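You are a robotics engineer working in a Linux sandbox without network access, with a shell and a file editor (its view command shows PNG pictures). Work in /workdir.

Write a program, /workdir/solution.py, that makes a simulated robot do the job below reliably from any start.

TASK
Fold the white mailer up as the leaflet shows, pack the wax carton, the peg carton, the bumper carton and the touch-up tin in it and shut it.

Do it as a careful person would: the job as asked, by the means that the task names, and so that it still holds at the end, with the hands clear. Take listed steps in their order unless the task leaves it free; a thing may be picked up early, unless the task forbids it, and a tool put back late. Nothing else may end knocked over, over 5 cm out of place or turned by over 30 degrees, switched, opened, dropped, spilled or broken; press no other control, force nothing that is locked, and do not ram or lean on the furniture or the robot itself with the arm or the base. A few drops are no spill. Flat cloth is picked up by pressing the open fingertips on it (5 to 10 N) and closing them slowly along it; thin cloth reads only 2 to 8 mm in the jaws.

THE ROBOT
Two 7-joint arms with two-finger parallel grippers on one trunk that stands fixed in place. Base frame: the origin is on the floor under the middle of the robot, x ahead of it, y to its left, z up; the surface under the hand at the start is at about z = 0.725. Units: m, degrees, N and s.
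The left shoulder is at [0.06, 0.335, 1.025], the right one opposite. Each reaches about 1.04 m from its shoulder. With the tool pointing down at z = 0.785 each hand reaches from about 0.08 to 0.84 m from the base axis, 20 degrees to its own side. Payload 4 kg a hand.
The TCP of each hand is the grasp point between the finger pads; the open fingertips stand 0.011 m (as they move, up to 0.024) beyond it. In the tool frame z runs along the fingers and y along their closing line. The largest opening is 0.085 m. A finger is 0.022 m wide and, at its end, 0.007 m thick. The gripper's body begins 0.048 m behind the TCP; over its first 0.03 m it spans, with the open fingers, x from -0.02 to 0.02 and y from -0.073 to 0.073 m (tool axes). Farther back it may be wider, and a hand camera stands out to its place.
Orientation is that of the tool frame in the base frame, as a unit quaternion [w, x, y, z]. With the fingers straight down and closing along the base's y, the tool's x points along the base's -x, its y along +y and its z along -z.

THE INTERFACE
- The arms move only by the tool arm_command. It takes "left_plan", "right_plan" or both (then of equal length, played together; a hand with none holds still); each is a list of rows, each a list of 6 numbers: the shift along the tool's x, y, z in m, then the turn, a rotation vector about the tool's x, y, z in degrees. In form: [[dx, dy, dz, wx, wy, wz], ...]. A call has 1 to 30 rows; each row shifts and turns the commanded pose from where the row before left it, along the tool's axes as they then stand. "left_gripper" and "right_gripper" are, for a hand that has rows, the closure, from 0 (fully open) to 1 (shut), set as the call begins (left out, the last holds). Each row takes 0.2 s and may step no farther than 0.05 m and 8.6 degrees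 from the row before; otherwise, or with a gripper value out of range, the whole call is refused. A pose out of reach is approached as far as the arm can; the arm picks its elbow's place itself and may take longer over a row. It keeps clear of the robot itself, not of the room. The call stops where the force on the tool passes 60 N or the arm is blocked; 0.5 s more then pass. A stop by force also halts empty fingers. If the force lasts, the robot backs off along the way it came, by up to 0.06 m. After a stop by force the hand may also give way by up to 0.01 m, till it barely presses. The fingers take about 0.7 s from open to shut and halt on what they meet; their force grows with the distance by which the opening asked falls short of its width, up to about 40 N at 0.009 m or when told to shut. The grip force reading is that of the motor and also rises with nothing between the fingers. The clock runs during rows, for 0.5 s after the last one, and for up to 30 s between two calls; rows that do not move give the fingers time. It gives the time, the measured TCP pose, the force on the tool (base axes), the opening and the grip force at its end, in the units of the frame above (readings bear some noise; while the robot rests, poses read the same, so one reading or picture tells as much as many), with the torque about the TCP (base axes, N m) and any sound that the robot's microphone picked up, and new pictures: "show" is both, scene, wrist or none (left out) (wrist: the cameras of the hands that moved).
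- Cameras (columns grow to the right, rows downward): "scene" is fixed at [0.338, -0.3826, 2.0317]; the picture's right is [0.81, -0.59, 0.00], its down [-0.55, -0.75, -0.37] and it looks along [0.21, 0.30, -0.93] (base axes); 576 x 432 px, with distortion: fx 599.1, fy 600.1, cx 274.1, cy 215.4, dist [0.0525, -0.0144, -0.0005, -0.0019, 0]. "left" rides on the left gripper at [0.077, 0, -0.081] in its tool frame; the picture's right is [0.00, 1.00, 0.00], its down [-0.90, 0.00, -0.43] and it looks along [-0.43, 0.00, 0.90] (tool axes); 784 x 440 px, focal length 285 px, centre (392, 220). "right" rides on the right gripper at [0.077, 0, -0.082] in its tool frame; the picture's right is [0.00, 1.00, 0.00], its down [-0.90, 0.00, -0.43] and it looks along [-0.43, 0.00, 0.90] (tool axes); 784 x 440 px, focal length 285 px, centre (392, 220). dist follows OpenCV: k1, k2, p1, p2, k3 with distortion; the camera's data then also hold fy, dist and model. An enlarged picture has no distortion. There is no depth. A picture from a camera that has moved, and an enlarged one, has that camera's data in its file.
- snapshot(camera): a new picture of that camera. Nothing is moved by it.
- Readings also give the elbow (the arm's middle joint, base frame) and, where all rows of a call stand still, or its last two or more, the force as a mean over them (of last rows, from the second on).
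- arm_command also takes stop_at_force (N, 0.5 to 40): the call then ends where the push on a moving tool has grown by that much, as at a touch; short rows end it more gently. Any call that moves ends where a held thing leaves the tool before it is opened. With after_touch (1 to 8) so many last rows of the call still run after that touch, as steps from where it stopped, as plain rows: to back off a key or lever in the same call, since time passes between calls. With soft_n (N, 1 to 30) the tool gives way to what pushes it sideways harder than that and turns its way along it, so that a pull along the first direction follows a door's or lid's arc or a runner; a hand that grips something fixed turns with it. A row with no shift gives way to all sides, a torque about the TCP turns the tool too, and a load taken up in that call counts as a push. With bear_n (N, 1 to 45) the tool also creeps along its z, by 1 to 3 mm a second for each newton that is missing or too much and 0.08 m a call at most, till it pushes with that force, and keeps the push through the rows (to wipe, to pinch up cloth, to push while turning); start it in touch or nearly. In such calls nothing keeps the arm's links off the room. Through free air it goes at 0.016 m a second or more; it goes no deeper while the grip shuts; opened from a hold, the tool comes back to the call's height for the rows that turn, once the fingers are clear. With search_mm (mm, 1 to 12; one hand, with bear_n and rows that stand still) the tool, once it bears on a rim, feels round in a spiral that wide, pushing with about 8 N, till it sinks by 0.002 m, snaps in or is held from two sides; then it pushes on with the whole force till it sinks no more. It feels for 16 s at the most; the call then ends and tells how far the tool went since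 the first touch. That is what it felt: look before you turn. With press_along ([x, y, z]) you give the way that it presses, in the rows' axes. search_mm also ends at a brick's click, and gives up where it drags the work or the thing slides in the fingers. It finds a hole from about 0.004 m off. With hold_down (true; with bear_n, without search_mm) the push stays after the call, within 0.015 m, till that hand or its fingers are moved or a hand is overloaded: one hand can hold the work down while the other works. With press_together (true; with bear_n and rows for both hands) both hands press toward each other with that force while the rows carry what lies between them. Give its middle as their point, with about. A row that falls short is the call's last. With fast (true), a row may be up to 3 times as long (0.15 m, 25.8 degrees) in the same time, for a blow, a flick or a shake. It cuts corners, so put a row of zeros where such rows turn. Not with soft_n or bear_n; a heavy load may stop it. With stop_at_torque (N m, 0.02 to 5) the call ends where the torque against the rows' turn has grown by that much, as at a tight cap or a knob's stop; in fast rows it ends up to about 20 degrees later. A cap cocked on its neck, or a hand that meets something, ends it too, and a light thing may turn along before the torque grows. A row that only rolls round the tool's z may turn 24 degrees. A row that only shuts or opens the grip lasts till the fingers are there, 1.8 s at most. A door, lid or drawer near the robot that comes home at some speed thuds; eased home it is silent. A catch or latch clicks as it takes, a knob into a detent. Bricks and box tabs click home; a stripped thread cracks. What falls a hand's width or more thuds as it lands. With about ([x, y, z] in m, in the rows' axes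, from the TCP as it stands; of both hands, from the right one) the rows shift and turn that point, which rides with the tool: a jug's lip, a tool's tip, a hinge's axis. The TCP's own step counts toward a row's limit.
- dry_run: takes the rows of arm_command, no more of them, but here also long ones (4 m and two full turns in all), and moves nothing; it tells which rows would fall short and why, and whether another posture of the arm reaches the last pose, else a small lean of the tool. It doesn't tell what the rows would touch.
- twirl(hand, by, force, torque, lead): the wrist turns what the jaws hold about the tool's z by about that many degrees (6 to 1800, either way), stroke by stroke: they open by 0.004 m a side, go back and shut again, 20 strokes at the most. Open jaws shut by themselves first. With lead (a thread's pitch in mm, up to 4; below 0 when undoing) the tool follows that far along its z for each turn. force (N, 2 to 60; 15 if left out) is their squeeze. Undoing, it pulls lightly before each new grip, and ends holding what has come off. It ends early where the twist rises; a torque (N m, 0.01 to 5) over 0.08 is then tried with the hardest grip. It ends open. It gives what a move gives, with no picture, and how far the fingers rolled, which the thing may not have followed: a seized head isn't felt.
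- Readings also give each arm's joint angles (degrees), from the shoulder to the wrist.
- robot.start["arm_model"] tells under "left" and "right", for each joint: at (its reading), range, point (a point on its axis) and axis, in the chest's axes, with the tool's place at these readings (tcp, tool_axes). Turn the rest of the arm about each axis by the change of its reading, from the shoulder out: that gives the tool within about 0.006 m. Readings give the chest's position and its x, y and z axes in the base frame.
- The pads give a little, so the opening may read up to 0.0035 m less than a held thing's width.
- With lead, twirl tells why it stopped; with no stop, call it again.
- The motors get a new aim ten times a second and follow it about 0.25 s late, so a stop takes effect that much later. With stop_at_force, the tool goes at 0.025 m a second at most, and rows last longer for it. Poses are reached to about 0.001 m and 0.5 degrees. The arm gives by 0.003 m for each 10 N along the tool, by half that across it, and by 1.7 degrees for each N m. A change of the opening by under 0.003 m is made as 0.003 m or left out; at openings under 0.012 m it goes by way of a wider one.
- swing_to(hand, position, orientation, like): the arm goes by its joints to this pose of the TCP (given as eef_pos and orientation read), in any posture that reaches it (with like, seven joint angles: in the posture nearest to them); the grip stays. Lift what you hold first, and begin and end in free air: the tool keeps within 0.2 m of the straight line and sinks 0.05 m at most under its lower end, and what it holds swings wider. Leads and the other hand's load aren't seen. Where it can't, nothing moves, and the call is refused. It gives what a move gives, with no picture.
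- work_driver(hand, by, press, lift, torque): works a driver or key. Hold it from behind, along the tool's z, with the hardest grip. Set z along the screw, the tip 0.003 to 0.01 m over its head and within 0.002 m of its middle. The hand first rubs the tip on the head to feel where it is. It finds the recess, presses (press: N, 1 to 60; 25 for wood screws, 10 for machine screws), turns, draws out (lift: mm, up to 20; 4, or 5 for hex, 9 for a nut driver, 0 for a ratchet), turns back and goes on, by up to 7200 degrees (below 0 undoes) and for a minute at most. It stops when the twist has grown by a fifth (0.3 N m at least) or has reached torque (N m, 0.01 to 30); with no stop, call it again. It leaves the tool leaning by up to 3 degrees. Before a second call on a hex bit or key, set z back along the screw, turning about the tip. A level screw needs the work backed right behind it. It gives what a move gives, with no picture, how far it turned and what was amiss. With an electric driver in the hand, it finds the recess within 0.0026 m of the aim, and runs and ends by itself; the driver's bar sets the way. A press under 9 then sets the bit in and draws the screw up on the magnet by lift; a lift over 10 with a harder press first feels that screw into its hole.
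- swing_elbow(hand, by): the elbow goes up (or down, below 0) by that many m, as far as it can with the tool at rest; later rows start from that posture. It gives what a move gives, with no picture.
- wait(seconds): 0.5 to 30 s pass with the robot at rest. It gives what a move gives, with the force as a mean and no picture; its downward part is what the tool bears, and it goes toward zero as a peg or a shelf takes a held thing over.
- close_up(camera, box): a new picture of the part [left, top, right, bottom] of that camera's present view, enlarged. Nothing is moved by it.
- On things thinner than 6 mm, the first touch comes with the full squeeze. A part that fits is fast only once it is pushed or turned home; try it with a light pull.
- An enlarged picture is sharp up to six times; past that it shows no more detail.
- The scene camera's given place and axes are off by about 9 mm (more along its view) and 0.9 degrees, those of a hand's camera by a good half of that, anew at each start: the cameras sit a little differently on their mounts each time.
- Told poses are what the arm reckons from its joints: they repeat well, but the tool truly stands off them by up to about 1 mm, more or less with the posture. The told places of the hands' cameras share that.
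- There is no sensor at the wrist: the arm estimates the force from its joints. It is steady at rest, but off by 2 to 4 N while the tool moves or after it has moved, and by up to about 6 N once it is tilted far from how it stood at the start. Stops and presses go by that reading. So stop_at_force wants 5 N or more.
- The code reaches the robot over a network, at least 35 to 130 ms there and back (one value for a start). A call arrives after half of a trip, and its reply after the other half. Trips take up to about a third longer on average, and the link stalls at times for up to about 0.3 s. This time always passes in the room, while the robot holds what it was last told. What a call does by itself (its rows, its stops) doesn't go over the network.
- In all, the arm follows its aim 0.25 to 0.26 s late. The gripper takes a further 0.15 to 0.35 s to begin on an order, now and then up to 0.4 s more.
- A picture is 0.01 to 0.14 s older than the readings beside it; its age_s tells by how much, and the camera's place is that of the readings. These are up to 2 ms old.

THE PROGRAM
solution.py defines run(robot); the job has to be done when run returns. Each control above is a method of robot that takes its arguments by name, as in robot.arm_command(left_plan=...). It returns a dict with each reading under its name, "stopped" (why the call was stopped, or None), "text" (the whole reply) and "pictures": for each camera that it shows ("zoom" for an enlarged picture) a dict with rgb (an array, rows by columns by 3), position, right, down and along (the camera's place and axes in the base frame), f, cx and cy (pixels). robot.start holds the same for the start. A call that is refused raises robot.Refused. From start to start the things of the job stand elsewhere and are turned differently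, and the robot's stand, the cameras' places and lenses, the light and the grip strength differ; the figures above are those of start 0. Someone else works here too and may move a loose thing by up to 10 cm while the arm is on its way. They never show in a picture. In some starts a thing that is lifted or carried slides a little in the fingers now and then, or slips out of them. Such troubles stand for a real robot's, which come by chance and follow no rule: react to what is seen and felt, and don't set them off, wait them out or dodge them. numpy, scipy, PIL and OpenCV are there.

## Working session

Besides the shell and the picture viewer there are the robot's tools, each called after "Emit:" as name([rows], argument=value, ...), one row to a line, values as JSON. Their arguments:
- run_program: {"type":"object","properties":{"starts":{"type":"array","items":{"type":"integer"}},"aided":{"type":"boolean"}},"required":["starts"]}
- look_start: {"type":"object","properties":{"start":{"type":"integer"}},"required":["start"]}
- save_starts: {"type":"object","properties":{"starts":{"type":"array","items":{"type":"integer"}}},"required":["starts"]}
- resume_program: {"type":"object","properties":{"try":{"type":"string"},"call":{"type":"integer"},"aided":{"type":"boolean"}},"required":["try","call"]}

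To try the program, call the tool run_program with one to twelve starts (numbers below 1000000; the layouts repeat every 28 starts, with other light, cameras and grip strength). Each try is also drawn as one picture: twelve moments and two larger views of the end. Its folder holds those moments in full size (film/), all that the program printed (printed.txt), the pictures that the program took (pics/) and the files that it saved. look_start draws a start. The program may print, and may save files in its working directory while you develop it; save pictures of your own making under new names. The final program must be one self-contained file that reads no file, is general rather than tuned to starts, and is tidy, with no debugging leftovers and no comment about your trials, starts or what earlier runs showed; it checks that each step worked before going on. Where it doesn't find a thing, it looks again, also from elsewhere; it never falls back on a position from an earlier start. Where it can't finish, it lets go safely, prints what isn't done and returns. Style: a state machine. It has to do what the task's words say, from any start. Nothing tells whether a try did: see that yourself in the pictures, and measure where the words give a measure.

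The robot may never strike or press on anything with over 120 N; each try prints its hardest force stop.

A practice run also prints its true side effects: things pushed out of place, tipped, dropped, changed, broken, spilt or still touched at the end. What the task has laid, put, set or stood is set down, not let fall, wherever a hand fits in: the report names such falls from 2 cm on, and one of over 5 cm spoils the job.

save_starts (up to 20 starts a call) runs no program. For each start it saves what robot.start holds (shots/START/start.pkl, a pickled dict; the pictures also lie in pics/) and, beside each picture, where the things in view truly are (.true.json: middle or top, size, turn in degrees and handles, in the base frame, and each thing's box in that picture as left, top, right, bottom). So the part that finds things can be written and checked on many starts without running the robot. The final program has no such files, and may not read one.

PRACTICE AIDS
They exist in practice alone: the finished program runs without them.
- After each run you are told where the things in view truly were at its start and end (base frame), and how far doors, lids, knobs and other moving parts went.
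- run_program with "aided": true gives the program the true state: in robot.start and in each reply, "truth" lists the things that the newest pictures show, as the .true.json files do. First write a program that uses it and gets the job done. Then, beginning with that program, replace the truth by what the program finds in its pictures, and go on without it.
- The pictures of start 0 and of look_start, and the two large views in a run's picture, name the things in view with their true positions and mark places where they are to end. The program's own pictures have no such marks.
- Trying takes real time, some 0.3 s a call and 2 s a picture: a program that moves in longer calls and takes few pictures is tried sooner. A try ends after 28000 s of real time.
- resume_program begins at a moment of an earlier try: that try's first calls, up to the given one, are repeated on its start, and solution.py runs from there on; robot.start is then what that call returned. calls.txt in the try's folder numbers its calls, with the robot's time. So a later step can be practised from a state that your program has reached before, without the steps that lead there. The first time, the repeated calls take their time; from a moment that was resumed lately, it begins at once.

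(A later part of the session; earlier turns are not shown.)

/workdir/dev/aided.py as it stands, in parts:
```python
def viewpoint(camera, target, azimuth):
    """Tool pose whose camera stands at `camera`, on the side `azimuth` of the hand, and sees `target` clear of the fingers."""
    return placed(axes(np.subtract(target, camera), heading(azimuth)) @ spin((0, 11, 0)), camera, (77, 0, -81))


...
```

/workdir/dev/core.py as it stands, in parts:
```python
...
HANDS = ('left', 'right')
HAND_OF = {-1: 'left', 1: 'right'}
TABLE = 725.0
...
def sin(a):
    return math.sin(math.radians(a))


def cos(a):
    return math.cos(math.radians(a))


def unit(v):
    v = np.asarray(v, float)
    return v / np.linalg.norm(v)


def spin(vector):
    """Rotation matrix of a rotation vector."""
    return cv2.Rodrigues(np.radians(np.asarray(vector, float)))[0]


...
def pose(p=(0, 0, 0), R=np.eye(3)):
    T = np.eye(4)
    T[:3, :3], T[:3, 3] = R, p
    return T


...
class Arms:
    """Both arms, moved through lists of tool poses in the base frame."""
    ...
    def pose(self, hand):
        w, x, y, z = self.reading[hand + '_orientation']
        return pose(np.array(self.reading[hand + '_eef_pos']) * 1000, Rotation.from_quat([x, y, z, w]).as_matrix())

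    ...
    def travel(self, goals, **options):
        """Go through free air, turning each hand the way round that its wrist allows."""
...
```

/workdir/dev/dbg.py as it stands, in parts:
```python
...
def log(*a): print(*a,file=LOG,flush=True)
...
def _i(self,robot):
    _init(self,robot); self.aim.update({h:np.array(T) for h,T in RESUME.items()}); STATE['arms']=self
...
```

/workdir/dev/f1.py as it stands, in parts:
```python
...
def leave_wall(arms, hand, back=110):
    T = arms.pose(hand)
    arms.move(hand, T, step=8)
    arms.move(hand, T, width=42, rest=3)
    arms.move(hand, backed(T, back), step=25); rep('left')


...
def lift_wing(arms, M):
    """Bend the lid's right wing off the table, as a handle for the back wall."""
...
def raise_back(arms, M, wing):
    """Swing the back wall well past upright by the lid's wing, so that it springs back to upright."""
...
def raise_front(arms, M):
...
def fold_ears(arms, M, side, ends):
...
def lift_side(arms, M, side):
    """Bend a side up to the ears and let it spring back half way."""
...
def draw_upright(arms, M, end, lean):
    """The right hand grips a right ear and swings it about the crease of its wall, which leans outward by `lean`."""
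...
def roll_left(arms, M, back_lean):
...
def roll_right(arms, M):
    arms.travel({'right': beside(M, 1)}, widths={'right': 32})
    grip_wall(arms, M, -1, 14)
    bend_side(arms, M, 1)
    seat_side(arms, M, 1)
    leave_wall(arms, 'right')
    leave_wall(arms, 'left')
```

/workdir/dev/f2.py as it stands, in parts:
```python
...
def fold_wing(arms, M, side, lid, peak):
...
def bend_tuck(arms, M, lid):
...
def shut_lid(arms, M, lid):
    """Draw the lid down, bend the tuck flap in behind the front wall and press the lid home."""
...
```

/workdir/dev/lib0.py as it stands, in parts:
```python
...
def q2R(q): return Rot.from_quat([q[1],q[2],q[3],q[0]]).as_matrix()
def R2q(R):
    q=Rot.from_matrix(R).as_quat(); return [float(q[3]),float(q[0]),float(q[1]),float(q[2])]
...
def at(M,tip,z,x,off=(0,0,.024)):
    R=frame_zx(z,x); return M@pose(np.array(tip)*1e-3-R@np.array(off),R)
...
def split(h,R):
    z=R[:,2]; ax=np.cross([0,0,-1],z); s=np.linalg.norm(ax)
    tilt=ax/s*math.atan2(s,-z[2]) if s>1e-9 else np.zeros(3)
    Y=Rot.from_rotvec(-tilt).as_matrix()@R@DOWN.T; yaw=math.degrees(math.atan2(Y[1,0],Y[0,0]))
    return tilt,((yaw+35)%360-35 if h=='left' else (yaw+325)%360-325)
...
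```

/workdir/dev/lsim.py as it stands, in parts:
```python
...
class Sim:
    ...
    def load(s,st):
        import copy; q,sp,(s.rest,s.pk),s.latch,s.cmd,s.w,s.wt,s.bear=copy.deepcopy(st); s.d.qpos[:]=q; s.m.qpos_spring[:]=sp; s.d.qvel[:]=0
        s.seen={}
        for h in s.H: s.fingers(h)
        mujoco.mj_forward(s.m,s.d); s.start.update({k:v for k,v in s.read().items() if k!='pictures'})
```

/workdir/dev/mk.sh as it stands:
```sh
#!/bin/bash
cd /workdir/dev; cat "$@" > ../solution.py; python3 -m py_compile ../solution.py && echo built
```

```bash
cd /workdir/runs/039_start3; cat printed.txt | head -20; head -5 calls.txt | cut -c1-300; grep -n -i -E "short|reach|limit" calls.txt | cut -c1-400 | head; sed -n 68,90p calls.txt | cut -c1-200; python3 -c "
import pickle
s=pickle.load(open('/workdir/shots/3/start.pkl','rb'))
for k,v in s.items():
    if k not in('pictures','truth'): print(k, str(v)[:900])
"
```

```text
Traceback (most recent call last):
  File "solution.py", line 817, in run
    state = state()
  File "solution.py", line 894, in back_wall
    lift_wing(self.arms, self.M)
    ~~~~~~~~~^^^^^^^^^^^^^^^^^^^
  File "solution.py", line 338, in lift_wing
    arms.travel({'left': raised(H, 150), 'right': edge.above()}, widths={'left': 0, 'right': edge.width})
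    ~~~~~~~~~~~^^^^^^^^^^^^^^^^^^^^^^^^^^^^^^^^^^^^^^^^^^^^^^^^^^^^^^^^^^^^^^^^^^^^^^^^^^^^^^^^^^^^^^^^^^
  File "solution.py", line 187, in travel
    raise Trouble(f'the {hand} hand did not reach its place')
<run_path>.Trouble: the right hand did not reach its place

During handling of the above exception, another exception occurred:

Traceback (most recent call last):
1 1.3 s arm_command
2 3.2 s arm_command
3 3.3 s snapshot
4 3.5 s snapshot
5 6.9 s arm_command
68 114.2 s arm_command
69 116.4 s arm_command
70 117.2 s arm_command
71 120.0 s arm_command
72 123.6 s arm_command
73 125.2 s arm_command
74 127.2 s arm_command
75 128.6 s arm_command
76 130.4 s arm_command
77 130.5 s snapshot
78 130.6 s snapshot
79 134.5 s arm_command
80 136.1 s arm_command
81 138.1 s arm_command
82 139.8 s arm_command
83 140.8 s arm_command
84 142.2 s arm_command
85 143.7 s arm_command
86 147.3 s arm_command
87 148.8 s arm_command
88 150.6 s arm_command
89 152.5 s arm_command
90 156.2 s arm_command
stopped None
text t: 0.0
left_eef_pos: [0.5211, 0.1552, 0.965]
left_orientation: [0.001, 0.0, 1.0, 0.0]
left_ft_force: [0.0, 0.0, 0.0]
left_wrist_torque: [0.0, 0.0, 0.0]
left_grip_width: 0.0853
left_finger_force: 0.0
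left_joint angles: [-3.8, 34.9, -41.6, 82.6, 23.7, 71.3, 139.7]
left_elbow: [0.297, 0.3529, 1.3719]
right_eef_pos: [0.5478, -0.3043, 0.9901]
right_orientation: [0.0, 0.0, 1.0, 0.0]
right_ft_force: [0.0, 0.0, 0.0]
right_wrist_torque: [0.0, 0.0, 0.0]
right_grip_width: 0.0853
right_finger_force: 0.1
right_joint angles: [-29.7, 39.6, -60.5, 80.3, 34.3, 79.7, 149.1]
right_elbow: [0.2851, -0.4679, 1.352]
chest position: [0.0, 0.0001, 1.0247]
chest axes: [[1.0, 0.0, 0.0], [0.0, 1.0, 0.0], [0.0, 0.0, 1.0]]
t 0.0
left_eef_pos [0.5211, 0.1552, 0.965]
left_orientation [0.001, 0.0, 1.0, 0.0]
left_ft_force [0.0, 0.0, 0.0]
left_wrist_torque [0.0, 0.0, 0.0]
left_grip_width 0.0853
left_finger_force 0.0
left_joint angles [-3.8, 34.9, -41.6, 82.6, 23.7, 71.3, 139.7]
left_elbow [0.297, 0.3529, 1.3719]
right_eef_pos [0.5478, -0.3043, 0.9901]
right_orientation [0.0, 0.0, 1.0, 0.0]
right_ft_force [0.0, 0.0, 0.0]
right_wrist_torque [0.0, 0.0, 0.0]
right_grip_width 0.0853
right_finger_force 0.1
right_joint angles [-29.7, 39.6, -60.5, 80.3, 34.3, 79.7, 149.1]
right_elbow [0.2851, -0.4679, 1.352]
chest position [0.0, 0.0001, 1.0247]
chest axes [[1.0, 0.0, 0.0], [0.0, 1.0, 0.0], [0.0, 0.0, 1.0]]
arm_model {'left': {'at': [-3.82, 34.94, -41.64, 82.59, 23.71, 71.35, 139.75], 'range': [[-175.0, 175.0], [-126.0, 126.0], [-175.0, 175.0], [2.0, 145.0], [-175.0, 175.0], [-117.0, 117.0], [-175.0, 175.0]], 'point': [[0.06, 0.33, -0.1284], [0.0596, 0.3354, 0.0], [0.1794, 0.3498, 0.1725], [0.2965, 0.3528, 0.3473], [0.4442, 0.2203, 0.2833], [0.5208, 0.1553, 0.2496], [0.5209, 0.1552, 0.0821]], 'axis': [[0.0, 0.0, -1.0], [-0.0667, 0.9978, 0.0], [0.5714, 0.0382, 0.8198], [0.4936, 0.782, -0.3805], [0.7238, -0.6119, -0.3188], [0.6458, 0.7635, 0.0007], [0.0013, -0.0002, -1.0]], 'slides': [False, False, False, False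, False, False, False], 'tcp': [0.5211, 0.1551, -0.0599], 'tool_axes': [[-1.0, -0.0005, -0.0013], [-0.0005, 1.0, -0.0002], [0.0013, -0.0002, -1.0]]}, 'right': {'at': [-29.74, 39.61, -60.48, 80.29, 34.32, 79.65, 149.08], 'range': [[-175.0, 175.0], [-126.0, 126.0], [-175.0, 175.0], [2.0, 145.0], [-
```

```bash
cd /workdir/dev; cat >> dbg.py <<'EOF'
TRACE=open('trace.txt','w')
class Spy:
    def __init__(s,robot): s._r=robot; s.n=0
    def __getattr__(s,k):
        f=getattr(s._r,k)
        if k in('start','Refused'): return f
        def g(**a):
            r=f(**a); s.n+=1
            if 'left_joint angles' in r:
                extra=[l for l in r['text'].split('\n') if not re.match(r'(left_|right_|t:|chest)',l)]
                print(s.n,r['t'],k[:5],*[h[0]+str(np.round(r[h+'_joint angles']).astype(int).tolist()).replace(' ','') for h in HANDS if h+'_plan' in a or k!='arm_command'],*extra,file=TRACE,flush=True)
            return r
        return g
def _i2(self,robot):
    _i(self,Spy(robot))
Arms.__init__=_i2
EOF
cat > t1.py <<'EOF'

def run(robot):
    try:
        arms=Arms(robot); log(robot.start['left_joint angles'],robot.start['right_joint angles'])
        lift_wing(arms,pose((522,-4,TABLE),spin((0,0,-88))))
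    except Exception as e: log('EXC',repr(e))
EOF
sed -n 52,62p ../runs/039_start3/calls.txt
```

```text
52 88.5 s arm_command
53 90.4 s arm_command
54 91.8 s arm_command
55 93.2 s arm_command
56 95.0 s arm_command
57 96.3 s arm_command
58 98.4 s arm_command
59 98.5 s snapshot
60 98.6 s snapshot
61 102.0 s arm_command
62 103.6 s arm_command
```

```bash
cd /workdir/dev; ./mk.sh core.py dbg.py f1.py f2.py p1.py t1.py
```

```text
built
```

Emit:
resume_program(try="039_start3", call=60, aided=true)

```text
start 3: the program ran to its end; ended at 121 s after 11 calls; force stops 0; side effects: kit box right dust is still touched; picture: runs/040_start3/film.png
truly, at the start (base frame, m): white mailer middle [0.614, -0.044, 0.726], turned -81.0 degrees; wax carton middle [0.604, 0.351, 0.733], turned -59.0 degrees; white mailer inside top [0.617, -0.044, 0.728], turned -81.0 degrees; peg carton middle [0.747, 0.235, 0.735], turned 112.0 degrees; bumper carton middle [0.722, -0.409, 0.734], turned -55.0 degrees; touch-up tin middle [0.545, -0.345, 0.737], turned -153.0 degrees; white mailer left inner wall middle [0.579, 0.17, 0.726], turned to 0.0 degrees (shut 90.0, open 0.0); white mailer left wall top middle [0.585, 0.133, 0.726], turned to 0.0 degrees (shut 90.0, open 0.0); white mailer left front ear middle [0.494, 0.073, 0.726], turned to -0.0 degrees (shut 90.0, open 0.0); white mailer left outer wall middle [0.591, 0.096, 0.726], turned to 0.0 degrees (shut 90.0, open 0.0); white mailer right inner wall middle [0.648, -0.258, 0.726], turned to 0.0 degrees (shut 90.0, open 0.0); white mailer right front ear middle [0.537, -0.193, 0.726], turned to -0.0 degrees (shut 90.0, open 0.0); white mailer right wall top middle [0.643, -0.222, 0.726], turned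 to 0.0 degrees (shut 90.0, open 0.0); white mailer left back ear middle [0.69, 0.105, 0.726], turned to 0.0 degrees (shut 90.0, open 0.0); white mailer right outer wall middle [0.636, -0.185, 0.726], turned to 0.0 degrees (shut 90.0, open 0.0); white mailer front wall middle [0.515, -0.06, 0.726], turned to 0.0 degrees (shut 90.0, open 0.0)
truly, at the end (base frame, m): white mailer middle [0.524, 0.001, 0.727], turned -87.0 degrees; wax carton middle [0.599, 0.37, 0.733], turned -180.0 degrees; white mailer inside top [0.528, 0.001, 0.728], turned -87.0 degrees; peg carton middle [0.751, 0.29, 0.735], turned -180.0 degrees; bumper carton middle [0.722, -0.409, 0.734], turned -55.0 degrees; touch-up tin middle [0.545, -0.345, 0.737], turned -153.0 degrees; white mailer right lid wing middle [0.73, -0.089, 0.752], turned to 81.0 degrees (shut 90.0, open 0.0); white mailer right back ear middle [0.631, -0.128, 0.727], turned to 0.1 degrees (shut 90.0, open 0.0); white mailer lid middle [0.723, 0.012, 0.726], turned to 0.0 degrees (shut 90.0, open 0.0); white mailer left lid wing middle [0.717, 0.135, 0.727], turned to 0.1 degrees (shut 90.0, open 0.0); white mailer tuck flap middle [0.818, 0.018, 0.727], turned to 0.1 degrees (shut 90.0, open 0.0); white mailer back wall middle [0.625, 0.007, 0.727], turned to -0.0 degrees (shut 90.0, open 0.0); white mailer left back ear middle [0.615, 0.141, 0.727], turned to 0.0 degrees (shut 90.0, open 0.0); white mailer right outer wall middle [0.532, -0.141, 0.727], turned to 0.0 degrees (shut 90.0, open 0.0); white mailer right wall top middle [0.534, -0.179, 0.727], turned to -0.0 degrees (shut 90.0, open 0.0); white mailer right inner wall middle [0.536, -0.216, 0.727], turned to -0.0 degrees (shut 90.0, open 0.0)
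truly, parts that move: white mailer left inner wall turns from 90 (shut) to 0 (open) degrees: 0 at the start, 0 to 0 on the way, -0 at the end; white mailer left wall top turns from 90 (shut) to 0 (open) degrees: 0 at the start, 0 to 0 on the way, -0 at the end; white mailer left front ear turns from 90 (shut) to 0 (open) degrees: -0 at the start, -0 to -0 on the way, 0 at the end; white mailer left outer wall turns from 90 (shut) to 0 (open) degrees: 0 at the start, 0 to 0 on the way, 0 at the end; white mailer right inner wall turns from 90 (shut) to 0 (open) degrees: 0 at the start, 0 to 0 on the way, -0 at the end; white mailer right front ear turns from 90 (shut) to 0 (open) degrees: -0 at the start, -0 to 0.1 on the way, 0.1 at the end; white mailer right wall top turns from 90 (shut) to 0 (open) degrees: 0 at the start, 0 to 0 on the way, -0 at the end; white mailer left back ear turns from 90 (shut) to 0 (open) degrees: 0 at the start, 0 to 0 on the way, 0 at the end
```

```bash
cd /workdir/runs/040_start3; cat log.txt trace.txt
```

```text
[-26.4, 13.4, -54.6, 98.6, -2.0, 53.1, 153.1] [-37.6, 21.0, -75.0, 98.7, 13.2, 53.4, 139.6]
  106 held | l:w0.0/26 d[-3,-10,-26] F[-1,4,25] r:w26.5 
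  109 table | l:w0.0/26 d[-3,-10,-26] F[-1,3,25] r:w26.5 
  110 bite | l:w0.0/26 d[-3,-10,-26] F[-1,4,25] r:w26.5 d[-5,1,-2] F[8,-3,2] 
  112 edge | l:w0.0/26 d[-2,-10,-26] F[-1,3,25] r:w26.5 F[7,0,1] 
  117 wing | l:w0.0/26 d[6,-10,-26] F[-10,1,27] r:w30.0/12 d[64,2,11] F[19,-16,35] 
1 102.9 arm_c l[1,58,-24,48,-10,68,79] r[8,68,-24,25,22,88,74] left joints allow a turn about the tool's z of: [110.0, -270.0] right joints allow a turn about the tool's z of: [260.0, -100.0]
2 104.5 arm_c l[0,69,-24,54,-9,53,85] left joints allow a turn about the tool's z of: [110.0, -280.0]
3 106.5 arm_c l[-1,69,-25,57,-9,49,87] left joints allow a turn about the tool's z of: [120.0, -290.0]
4 107.9 arm_c r[7,72,-22,39,22,70,63] right joints allow a turn about the tool's z of: [260.0, -120.0]
5 109.0 arm_c r[7,69,-21,46,23,64,61] right joints allow a turn about the tool's z of: [260.0, -120.0]
6 110.4 arm_c r[8,70,-21,45,23,65,61] right joints allow a turn about the tool's z of: [260.0, -120.0]
7 112.3 arm_c r[13,87,-19,2,18,97,75] right hand out of reach, approached as far as the arm can: row 6 (row 6: joint 4 at its end (1 is at the shoulder); short by 0.003 m and 4.0 degrees) right joints allow a turn about the tool's z of: [250.0, -100.0]
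8 115.1 arm_c r[6,80,-25,16,12,88,75] right joints allow a turn about the tool's z of: [250.0, -100.0]
9 117.3 arm_c r[13,84,-20,1,10,99,74] right hand out of reach, approached as far as the arm can: row 4 (row 4: joint 4 at its end (1 is at the shoulder); short by 0.012 m and 0.0 degrees) right joints allow a turn about the tool's z of: [250.0, -100.0]
10 118.2 arm_c r[13,83,-20,2,9,98,73] right hand out of reach, approached as far as the arm can: row 1 (row 1: joint 4 at its end (1 is at the shoulder); short by 0.024 m and 0.0 degrees) right joints allow a turn about the tool's z of: [240.0, -100.0]
11 121.1 arm_c l[0,61,-24,52,-9,62,80] left joints allow a turn about the tool's z of: [110.0, -270.0]
```

```bash
cd /workdir; python3 -c "
import pickle,numpy as np
for i in list(range(28))+[1012,1022,1015]:
    s=pickle.load(open(f'shots/{i}/start.pkl','rb'))
    print(i,*[str(np.round(s[h+'_joint angles']).astype(int).tolist()).replace(' ','')+' '+str(np.round(np.array(s[h+'_eef_pos'])*1000).astype(int).tolist()).replace(' ','') for h in('left','right')],s['left_orientation'],s['chest position'])
"
```

```text
0 [-2,18,-37,88,11,78,144] [432,156,1053] [-24,36,-57,88,31,73,144] [517,-254,971] [0.0, 0.0, 1.0, 0.0] [-0.0, -0.0, 1.0248]
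1 [4,27,-26,76,12,79,151] [517,167,1033] [-40,38,-83,90,38,85,136] [468,-276,1031] [0.0, 0.001, 1.0, 0.0] [0.0001, 0.0001, 1.0248]
2 [-12,33,-48,85,25,73,142] [508,191,982] [32,29,62,82,-26,84,-150] [519,-378,1046] [0.0, 0.0, 1.0, 0.0] [0.0002, -0.0, 1.0248]
3 [-4,35,-42,83,24,71,140] [521,155,965] [-30,40,-60,80,34,80,149] [548,-304,990] [0.001, 0.0, 1.0, 0.0] [0.0, 0.0001, 1.0247]
4 [-2,28,-35,76,16,80,148] [516,171,1036] [-27,27,-54,91,22,74,149] [478,-258,1011] [0.0, 0.0, 1.0, 0.0] [-0.0, -0.0, 1.0249]
5 [-29,32,-60,83,27,81,149] [509,278,1029] [-4,35,-42,82,24,71,139] [521,-153,962] [0.001, 0.0, 1.0, -0.001] [0.0, -0.0, 1.0247]
6 [-3,28,-28,90,14,66,152] [504,204,962] [-21,34,-57,90,29,73,140] [497,-221,977] [0.0, 0.0, 1.0, 0.0] [0.0001, -0.0001, 1.025]
7 [-44,30,-76,91,29,82,146] [455,297,1042] [-3,20,-40,86,13,79,142] [436,-147,1055] [0.001, 0.0, 1.0, -0.001] [0.0001, 0.0, 1.0249]
8 [-10,26,-35,90,16,69,152] [495,224,986] [-37,39,-81,90,38,84,134] [474,-267,1020] [0.0, 0.0, 1.0, 0.0] [-0.0001, 0.0001, 1.0249]
9 [30,28,47,90,-22,71,-160] [522,332,980] [-15,31,-49,87,24,73,143] [502,-208,990] [0.001, 0.0, 1.0, 0.0] [-0.0001, -0.0001, 1.0248]
10 [38,27,64,83,-24,85,-155] [505,343,1058] [3,22,-36,86,13,77,140] [442,-126,1039] [0.0, 0.0, 1.0, 0.0] [-0.0, -0.0, 1.0249]
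11 [-14,24,-39,89,16,72,153] [488,239,1006] [-28,43,-62,80,38,80,145] [557,-287,975] [0.0, 0.0, 1.0, 0.0] [-0.0, 0.0, 1.0249]
12 [-15,24,27,79,-11,80,-138] [460,583,1040] [-36,35,-78,86,34,87,138] [476,-262,1048] [0.0, 0.0, 1.0, 0.0] [0.0001, 0.0002, 1.0249]
13 [-2,22,-43,83,15,81,139] [441,132,1063] [-35,40,-63,86,36,77,149] [532,-329,974] [0.0, 0.0, 1.0, 0.0] [0.0, -0.0, 1.0249]
14 [11,35,-29,70,17,79,142] [535,94,1004] [36,30,64,89,-27,78,-150] [506,-360,1009] [0.0, 0.0, 1.0, 0.0] [-0.0001, -0.0, 1.0248]
15 [18,24,-22,80,9,78,140] [452,82,1039] [-33,43,-64,82,38,79,148] [551,-322,969] [0.0, 0.0, 1.0, 0.0] [0.0001, -0.0001, 1.0248]
16 [2,21,-37,84,12,79,141] [440,131,1053] [-22,33,-61,85,29,79,140] [497,-219,1012] [0.0, 0.001, 1.0, 0.0] [-0.0, -0.0001, 1.0248]
17 [-16,36,-48,85,27,71,145] [531,225,961] [8,21,-32,80,11,82,140] [446,-114,1065] [0.001, 0.0, 1.0, 0.0] [-0.0, -0.0001, 1.0247]
18 [-15,26,-40,90,17,71,152] [489,235,997] [-32,34,-74,83,32,87,139] [483,-250,1056] [-0.001, 0.0, 1.0, 0.0] [0.0002, 0.0001, 1.0249]
19 [-16,25,-45,82,18,80,150] [495,226,1046] [-29,35,-72,83,33,86,138] [489,-238,1048] [0.0, 0.0, 1.0, 0.0] [-0.0001, 0.0001, 1.0248]
20 [1,34,-37,77,20,76,142] [526,138,995] [-36,33,-68,84,30,84,147] [495,-292,1042] [0.0, -0.001, 1.0, 0.0] [-0.0, -0.0002, 1.0248]
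21 [-9,26,-38,82,16,77,150] [503,205,1022] [-14,31,-50,82,24,77,142] [507,-197,1011] [0.0, 0.0, 1.0, 0.0] [-0.0002, -0.0, 1.025]
22 [25,34,62,84,-30,80,-141] [526,426,1006] [20,28,-22,86,11,68,137] [455,-65,969] [0.0, 0.0, 1.0, 0.0] [0.0, -0.0001, 1.0248]
23 [-2,34,-39,81,21,73,142] [521,154,976] [-36,34,-77,85,33,87,139] [476,-262,1056] [0.0, 0.0, 1.0, 0.0] [0.0002, -0.0001, 1.0249]
24 [-32,40,-70,83,37,83,142] [523,281,1007] [-11,34,-47,86,26,71,140] [511,-185,968] [0.0, 0.0, 1.0, 0.0] [0.0003, -0.0001, 1.0248]
25 [-24,24,-50,86,19,78,152] [480,255,1038] [-15,31,-51,82,24,78,143] [505,-199,1016] [0.001, 0.0, 1.0, 0.001] [0.0001, -0.0001, 1.0248]
26 [-35,29,-67,88,27,81,146] [472,270,1043] [-12,32,-49,82,24,77,141] [510,-186,1006] [0.002, -0.002, 1.0, -0.001] [-0.0001, 0.0, 1.025]
27 [-10,20,-29,89,10,73,160] [480,254,1022] [-1,32,-38,77,20,77,143] [522,-151,1006] [0.0, 0.0, 1.0, 0.0] [0.0001, 0.0002, 1.0248]
1012 [-29,6,12,98,-1,77,-139] [331,549,1062] [-33,35,-76,84,34,87,138] [481,-254,1050] [0.0, 0.0, 1.0, 0.0] [-0.0001, -0.0, 1.0248]
1022 [8,32,-29,70,15,81,144] [531,117,1027] [-37,37,-80,88,37,85,136] [475,-265,1031] [0.0, 0.0, 1.0, 0.0] [-0.0001, 0.0, 1.025]
1015 [-13,28,-42,89,20,70,148] [498,217,985] [-10,31,-48,78,23,81,143] [511,-183,1029] [0.001, 0.001, 1.0, 0.0] [-0.0, 0.0, 1.0251]
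```

```bash
cd /workdir/dev; cat > kin.py <<'EOF'
"""Perfect-tracking stand-in: wrist reach, joint 6/7 per step."""
import sys,pickle,numpy as np,math,os
from scipy.spatial.transform import Rotation as Rot
import lib0
class Kin:
    class Refused(Exception): pass
    def __init__(s):
        st=pickle.load(open('/workdir/shots/0/start.pkl','rb')); s.T={h:lib0.pose(st[h+'_eef_pos'],lib0.q2R(st[h+'_orientation'])) for h in lib0.HANDS}
        s.arm=lib0.arms(st); s.q={h:s.arm[h].at.copy() for h in s.T}; s.w={h:.085 for h in s.T}; s.t=0; s.rec=[]; s.start=s.read(); s.ik=True
    def read(s):
        r={'stopped':None,'text':'','t':s.t,'pictures':{}}
        for h,T in s.T.items(): r.update({h+'_eef_pos':list(T[:3,3]),h+'_orientation':lib0.R2q(T[:3,:3]),h+'_grip_width':s.w[h],h+'_ft_force':[0,0,0],h+'_finger_force':0,h+'_joint angles':list(np.degrees(s.q[h]))})
        return r
    def post(s,h):
        # elbow swung out by 20 deg from the top of its circle
        g=1 if h=='left' else -1; S=np.array([.06,g*.335,1.025]); T=s.T[h]; W=T[:3,3]-.31*T[:3,2]; d=np.linalg.norm(W-S); u=(W-S)/d; dd=min(d,.7349)
        a=(.4208**2-.3144**2+dd*dd)/(2*dd); r=math.sqrt(max(.4208**2-a*a,0)); up=lib0.unit(np.array([0,0,1.])-u*u[2]); out=np.cross(up,u)*g
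        E=S+a*u+r*(math.cos(.35)*up+math.sin(.35)*out); f=lib0.unit(W-E); z=T[:3,2]
        q6=math.degrees(math.acos(f@z)); n=lib0.unit(f-z*(f@z)); q7=-g*math.degrees(math.atan2(np.cross(n,T[:3,0])@-z,n@T[:3,0]))
        return d*1000,q6,q7,E,W
    def arm_command(s,**a):
        P={h:a[h+'_plan'] for h in s.T if h+'_plan' in a}
        for h in s.T:
            if h+'_gripper' in a: s.w[h]=.0852*(1-a[h+'_gripper'])+(.004 if .03<.0852*(1-a[h+'_gripper'])<.058 else 0)
        for i in range(len(next(iter(P.values())))):
            for h,p in P.items():
                assert np.linalg.norm(p[i][:3])<=.05001 and np.linalg.norm(p[i][3:])<=8.601,p[i]
                s.T[h]=s.T[h]@lib0.pose(p[i][:3],Rot.from_rotvec(np.radians(p[i][3:])).as_matrix())
            s.t+=.2; s.rec.append({h:(*s.post(h),s.T[h].copy(),s.w[h]) for h in s.T})
        s.t+=.6
        return s.read()
    def swing_to(s,hand,position,orientation,like=None):
        s.T[hand]=lib0.pose(position,lib0.q2R(orientation)); s.t+=2; return s.read()
def capsules(r):
    d,_,_,E,W,T,w=r; p=lambda *v:T[:3,3]+T[:3,:3]@np.array(v)/1e3; w=w*500
    return [(E,W,.045),(W,p(0,0,-130),.044),(p(0,w+15,-45),p(0,-w-15,-45),.02),(p(0,0,-130),p(0,0,-70),.038),(p(0,w+3,20),p(0,w+12,-45),.011),(p(0,-w-3,20),p(0,-w-12,-45),.011),(p(30,0,-100),p(85,0,-100),.018),(p(62,25,-165),p(62,-25,-165),.03)]
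def gap(a,b):
    t=np.linspace(0,1,9)[:,None]; A=np.vstack([np.c_[p+(q-p)*t,np.full(9,r)] for p,q,r in capsules(a)]); B=np.vstack([np.c_[p+(q-p)*t,np.full(9,r)] for p,q,r in capsules(b)])
    return 1000*(np.linalg.norm(A[:,None,:3]-B[None,:,:3],axis=2)-A[:,None,3]-B[None,:,3]).min()
def summary(K,name):
    R,K.rec=K.rec,[]
    if not R: return
    o=f'{name:22s} {len(R)*.2:4.0f}s'
    for h in lib0.HANDS:
        A=np.array([r[h][:3] for r in R]); o+=f' | {h[0]} d{A[:,0].min():4.0f}-{A[:,0].max():4.0f} q6<{A[:,1].max():4.0f} |q7|<{np.abs(A[:,2]).max():4.0f}'
    print(o,f"gap {min(gap(r['left'],r['right']) for r in R[::2]):.0f}")
def load(files):
    g={}; os.chdir('/tmp'); exec(compile(''.join(open('/workdir/dev/'+f).read() for f in files),'sol','exec'),g); g.update(log=lambda *a:0,rep=lambda *a:0,OPT={}); return g
if __name__=='__main__':
    g=load(['core.py','f1.py','f2.py','p1.py','aided.py']); globals().update({k:v for k,v in g.items() if not k.startswith('__')})
    x,y,yaw=map(float,sys.argv[1:4]); M=pose((x,y,TABLE),spin((0,0,yaw))); K=Kin(); A=Arms(K)
    def look(): A.travel({HAND_OF[side]: M @ viewpoint((side * 135, -150, 400), (0, 20, 40), -90) for side in (-1, 1)})
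    for n,f in (('lift_wing',lambda:lift_wing(A,M)),('raise_back',lambda:raise_back(A,M,45)),('raise_front',lambda:raise_front(A,M)),('ears r',lambda:fold_ears(A,M,1,[1,-1])),('ears l',lambda:fold_ears(A,M,-1,[1,-1])),
        ('lift r',lambda:lift_side(A,M,1)),('lift l',lambda:lift_side(A,M,-1)),('upright',lambda:(draw_upright(A,M,-1,3),leave_wall(A,'right'))),('roll_left',lambda:roll_left(A,M,5)),('roll_right',lambda:roll_right(A,M)),
        ('wing l',lambda:fold_wing(A,M,-1,-20,182)),('wing r',lambda:fold_wing(A,M,1,-10,182)),('tuck',lambda:bend_tuck(A,M,-10)),('lid',lambda:shut_lid(A,M,-10))):
        look(); f(); look(); summary(K,n)
    print(K.t)
EOF
python3 kin.py 520 0 -90; python3 kin.py 515 -77 -93
```

```text
lift_wing                20s | l d 480- 676 q6<  73 |q7|< 145 | r d 480- 753 q6< 100 |q7|< 152 gap 95
raise_back               28s | l d 376- 480 q6<  53 |q7|< 145 | r d 354- 747 q6< 103 |q7|< 173 gap 157
raise_front              30s | l d 323- 480 q6<  53 |q7|< 162 | r d 464- 489 q6<  53 |q7|< 164 gap 52
ears r                   26s | l d 454- 481 q6<  53 |q7|< 145 | r d 332- 619 q6<  64 |q7|< 180 gap 169
ears l                   26s | l d 332- 619 q6<  64 |q7|< 180 | r d 454- 481 q6<  53 |q7|< 145 gap 185
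lift r                   21s | l d 480- 542 q6<  53 |q7|< 145 | r d 444- 515 q6<  63 |q7|< 146 gap 54
lift l                   21s | l d 421- 501 q6<  63 |q7|< 146 | r d 480- 542 q6<  53 |q7|< 145 gap 54
upright                   7s | l d 480- 480 q6<  53 |q7|< 145 | r d 480- 547 q6<  65 |q7|< 145 gap 128
roll_left                41s | l d 375- 537 q6<  63 |q7|< 180 | r d 480- 568 q6<  63 |q7|< 145 gap 17
roll_right               36s | l d 364- 480 q6<  53 |q7|< 145 | r d 375- 537 q6<  63 |q7|< 180 gap 96
wing l                   35s | l d 360- 572 q6<  64 |q7|< 179 | r d 480- 718 q6< 102 |q7|< 145 gap 90
wing r                   34s | l d 480- 705 q6<  98 |q7|< 145 | r d 360- 572 q6<  64 |q7|< 179 gap 90
tuck                     28s | l d 347- 678 q6<  88 |q7|< 177 | r d 367- 480 q6<  53 |q7|< 145 gap 118
lid                      36s | l d 424- 696 q6<  96 |q7|< 177 | r d 435- 480 q6<  53 |q7|< 145 gap 55
551.5999999999951
lift_wing                20s | l d 506- 702 q6<  74 |q7|< 138 | r d 457- 724 q6<  91 |q7|< 154 gap 96
raise_back               28s | l d 424- 506 q6<  53 |q7|< 138 | r d 366- 735 q6< 106 |q7|< 171 gap 157
raise_front              30s | l d 377- 519 q6<  54 |q7|< 152 | r d 432- 457 q6<  54 |q7|< 174 gap 52
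ears r                   26s | l d 471- 506 q6<  53 |q7|< 138 | r d 327- 614 q6<  66 |q7|< 179 gap 169
ears l                   26s | l d 341- 626 q6<  61 |q7|< 180 | r d 441- 469 q6<  54 |q7|< 154 gap 185
lift r                   21s | l d 506- 580 q6<  55 |q7|< 138 | r d 420- 506 q6<  68 |q7|< 155 gap 55
lift l                   21s | l d 449- 518 q6<  59 |q7|< 138 | r d 456- 503 q6<  54 |q7|< 154 gap 54
upright                   7s | l d 506- 506 q6<  53 |q7|< 138 | r d 452- 510 q6<  62 |q7|< 154 gap 128
roll_left                41s | l d 421- 577 q6<  59 |q7|< 180 | r d 454- 532 q6<  59 |q7|< 154 gap 16
roll_right               36s | l d 410- 506 q6<  53 |q7|< 138 | r d 330- 509 q6<  68 |q7|< 180 gap 96
wing l                   35s | l d 396- 580 q6<  61 |q7|< 180 | r d 457- 691 q6<  96 |q7|< 154 gap 90
wing r                   34s | l d 506- 733 q6< 109 |q7|< 138 | r d 321- 566 q6<  68 |q7|< 179 gap 90
tuck                     28s | l d 386- 706 q6<  94 |q7|< 180 | r d 321- 457 q6<  54 |q7|< 154 gap 118
lid                      36s | l d 475- 734 q6< 112 |q7|< 180 | r d 410- 457 q6<  54 |q7|< 154 gap 55
551.5999999999951
```

```bash
cd /workdir/runs/039_start8; ls pics | grep png | head -30; cat /workdir/dev/mont.py; cd pics; python3 - <<'EOF'
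import cv2,glob,numpy as np
F=sorted(glob.glob('*.png')); F=[f for f in F if not f.startswith('000')][:8]; print(F)
I=[cv2.imread(f) for f in F]
cv2.imwrite('/tmp/a.png',np.vstack([np.hstack(I[i:i+2]) for i in range(0,8,2)]))
EOF
```

```text
000_left.png
000_right.png
000_scene.png
003_left.png
004_right.png
007_left.png
008_right.png
010_left.png
011_right.png
014_left.png
015_right.png
017_left.png
031_left.png
032_right.png
048_left.png
049_right.png
063_left.png
064_right.png
077_left.png
079_right.png
094_left.png
095_right.png
import sys,glob
from PIL import Image, ImageDraw
def mont(files,out,cols=3,scale=1):
    ims=[Image.open(f).convert('RGB') for f in files]
    w=max(i.size[0] for i in ims); h=max(i.size[1] for i in ims)
    rows=(len(ims)+cols-1)//cols
    W=Image.new('RGB',(w*cols,h*rows))
    for k,(i,f) in enumerate(zip(ims,files)):
        ImageDraw.Draw(i).text((3,3),f.split('/')[-1],fill=(255,0,0))
        W.paste(i,((k%cols)*w,(k//cols)*h))
    if scale!=1: W=W.resize((int(W.size[0]*scale),int(W.size[1]*scale)),Image.LANCZOS)
    W.save(out)
if __name__=='__main__':
    mont(sys.argv[3:],'/tmp/a.png',int(sys.argv[1]),float(sys.argv[2]))
['003_left.png', '004_right.png', '007_left.png', '008_right.png', '010_left.png', '011_right.png', '014_left.png', '015_right.png']
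```

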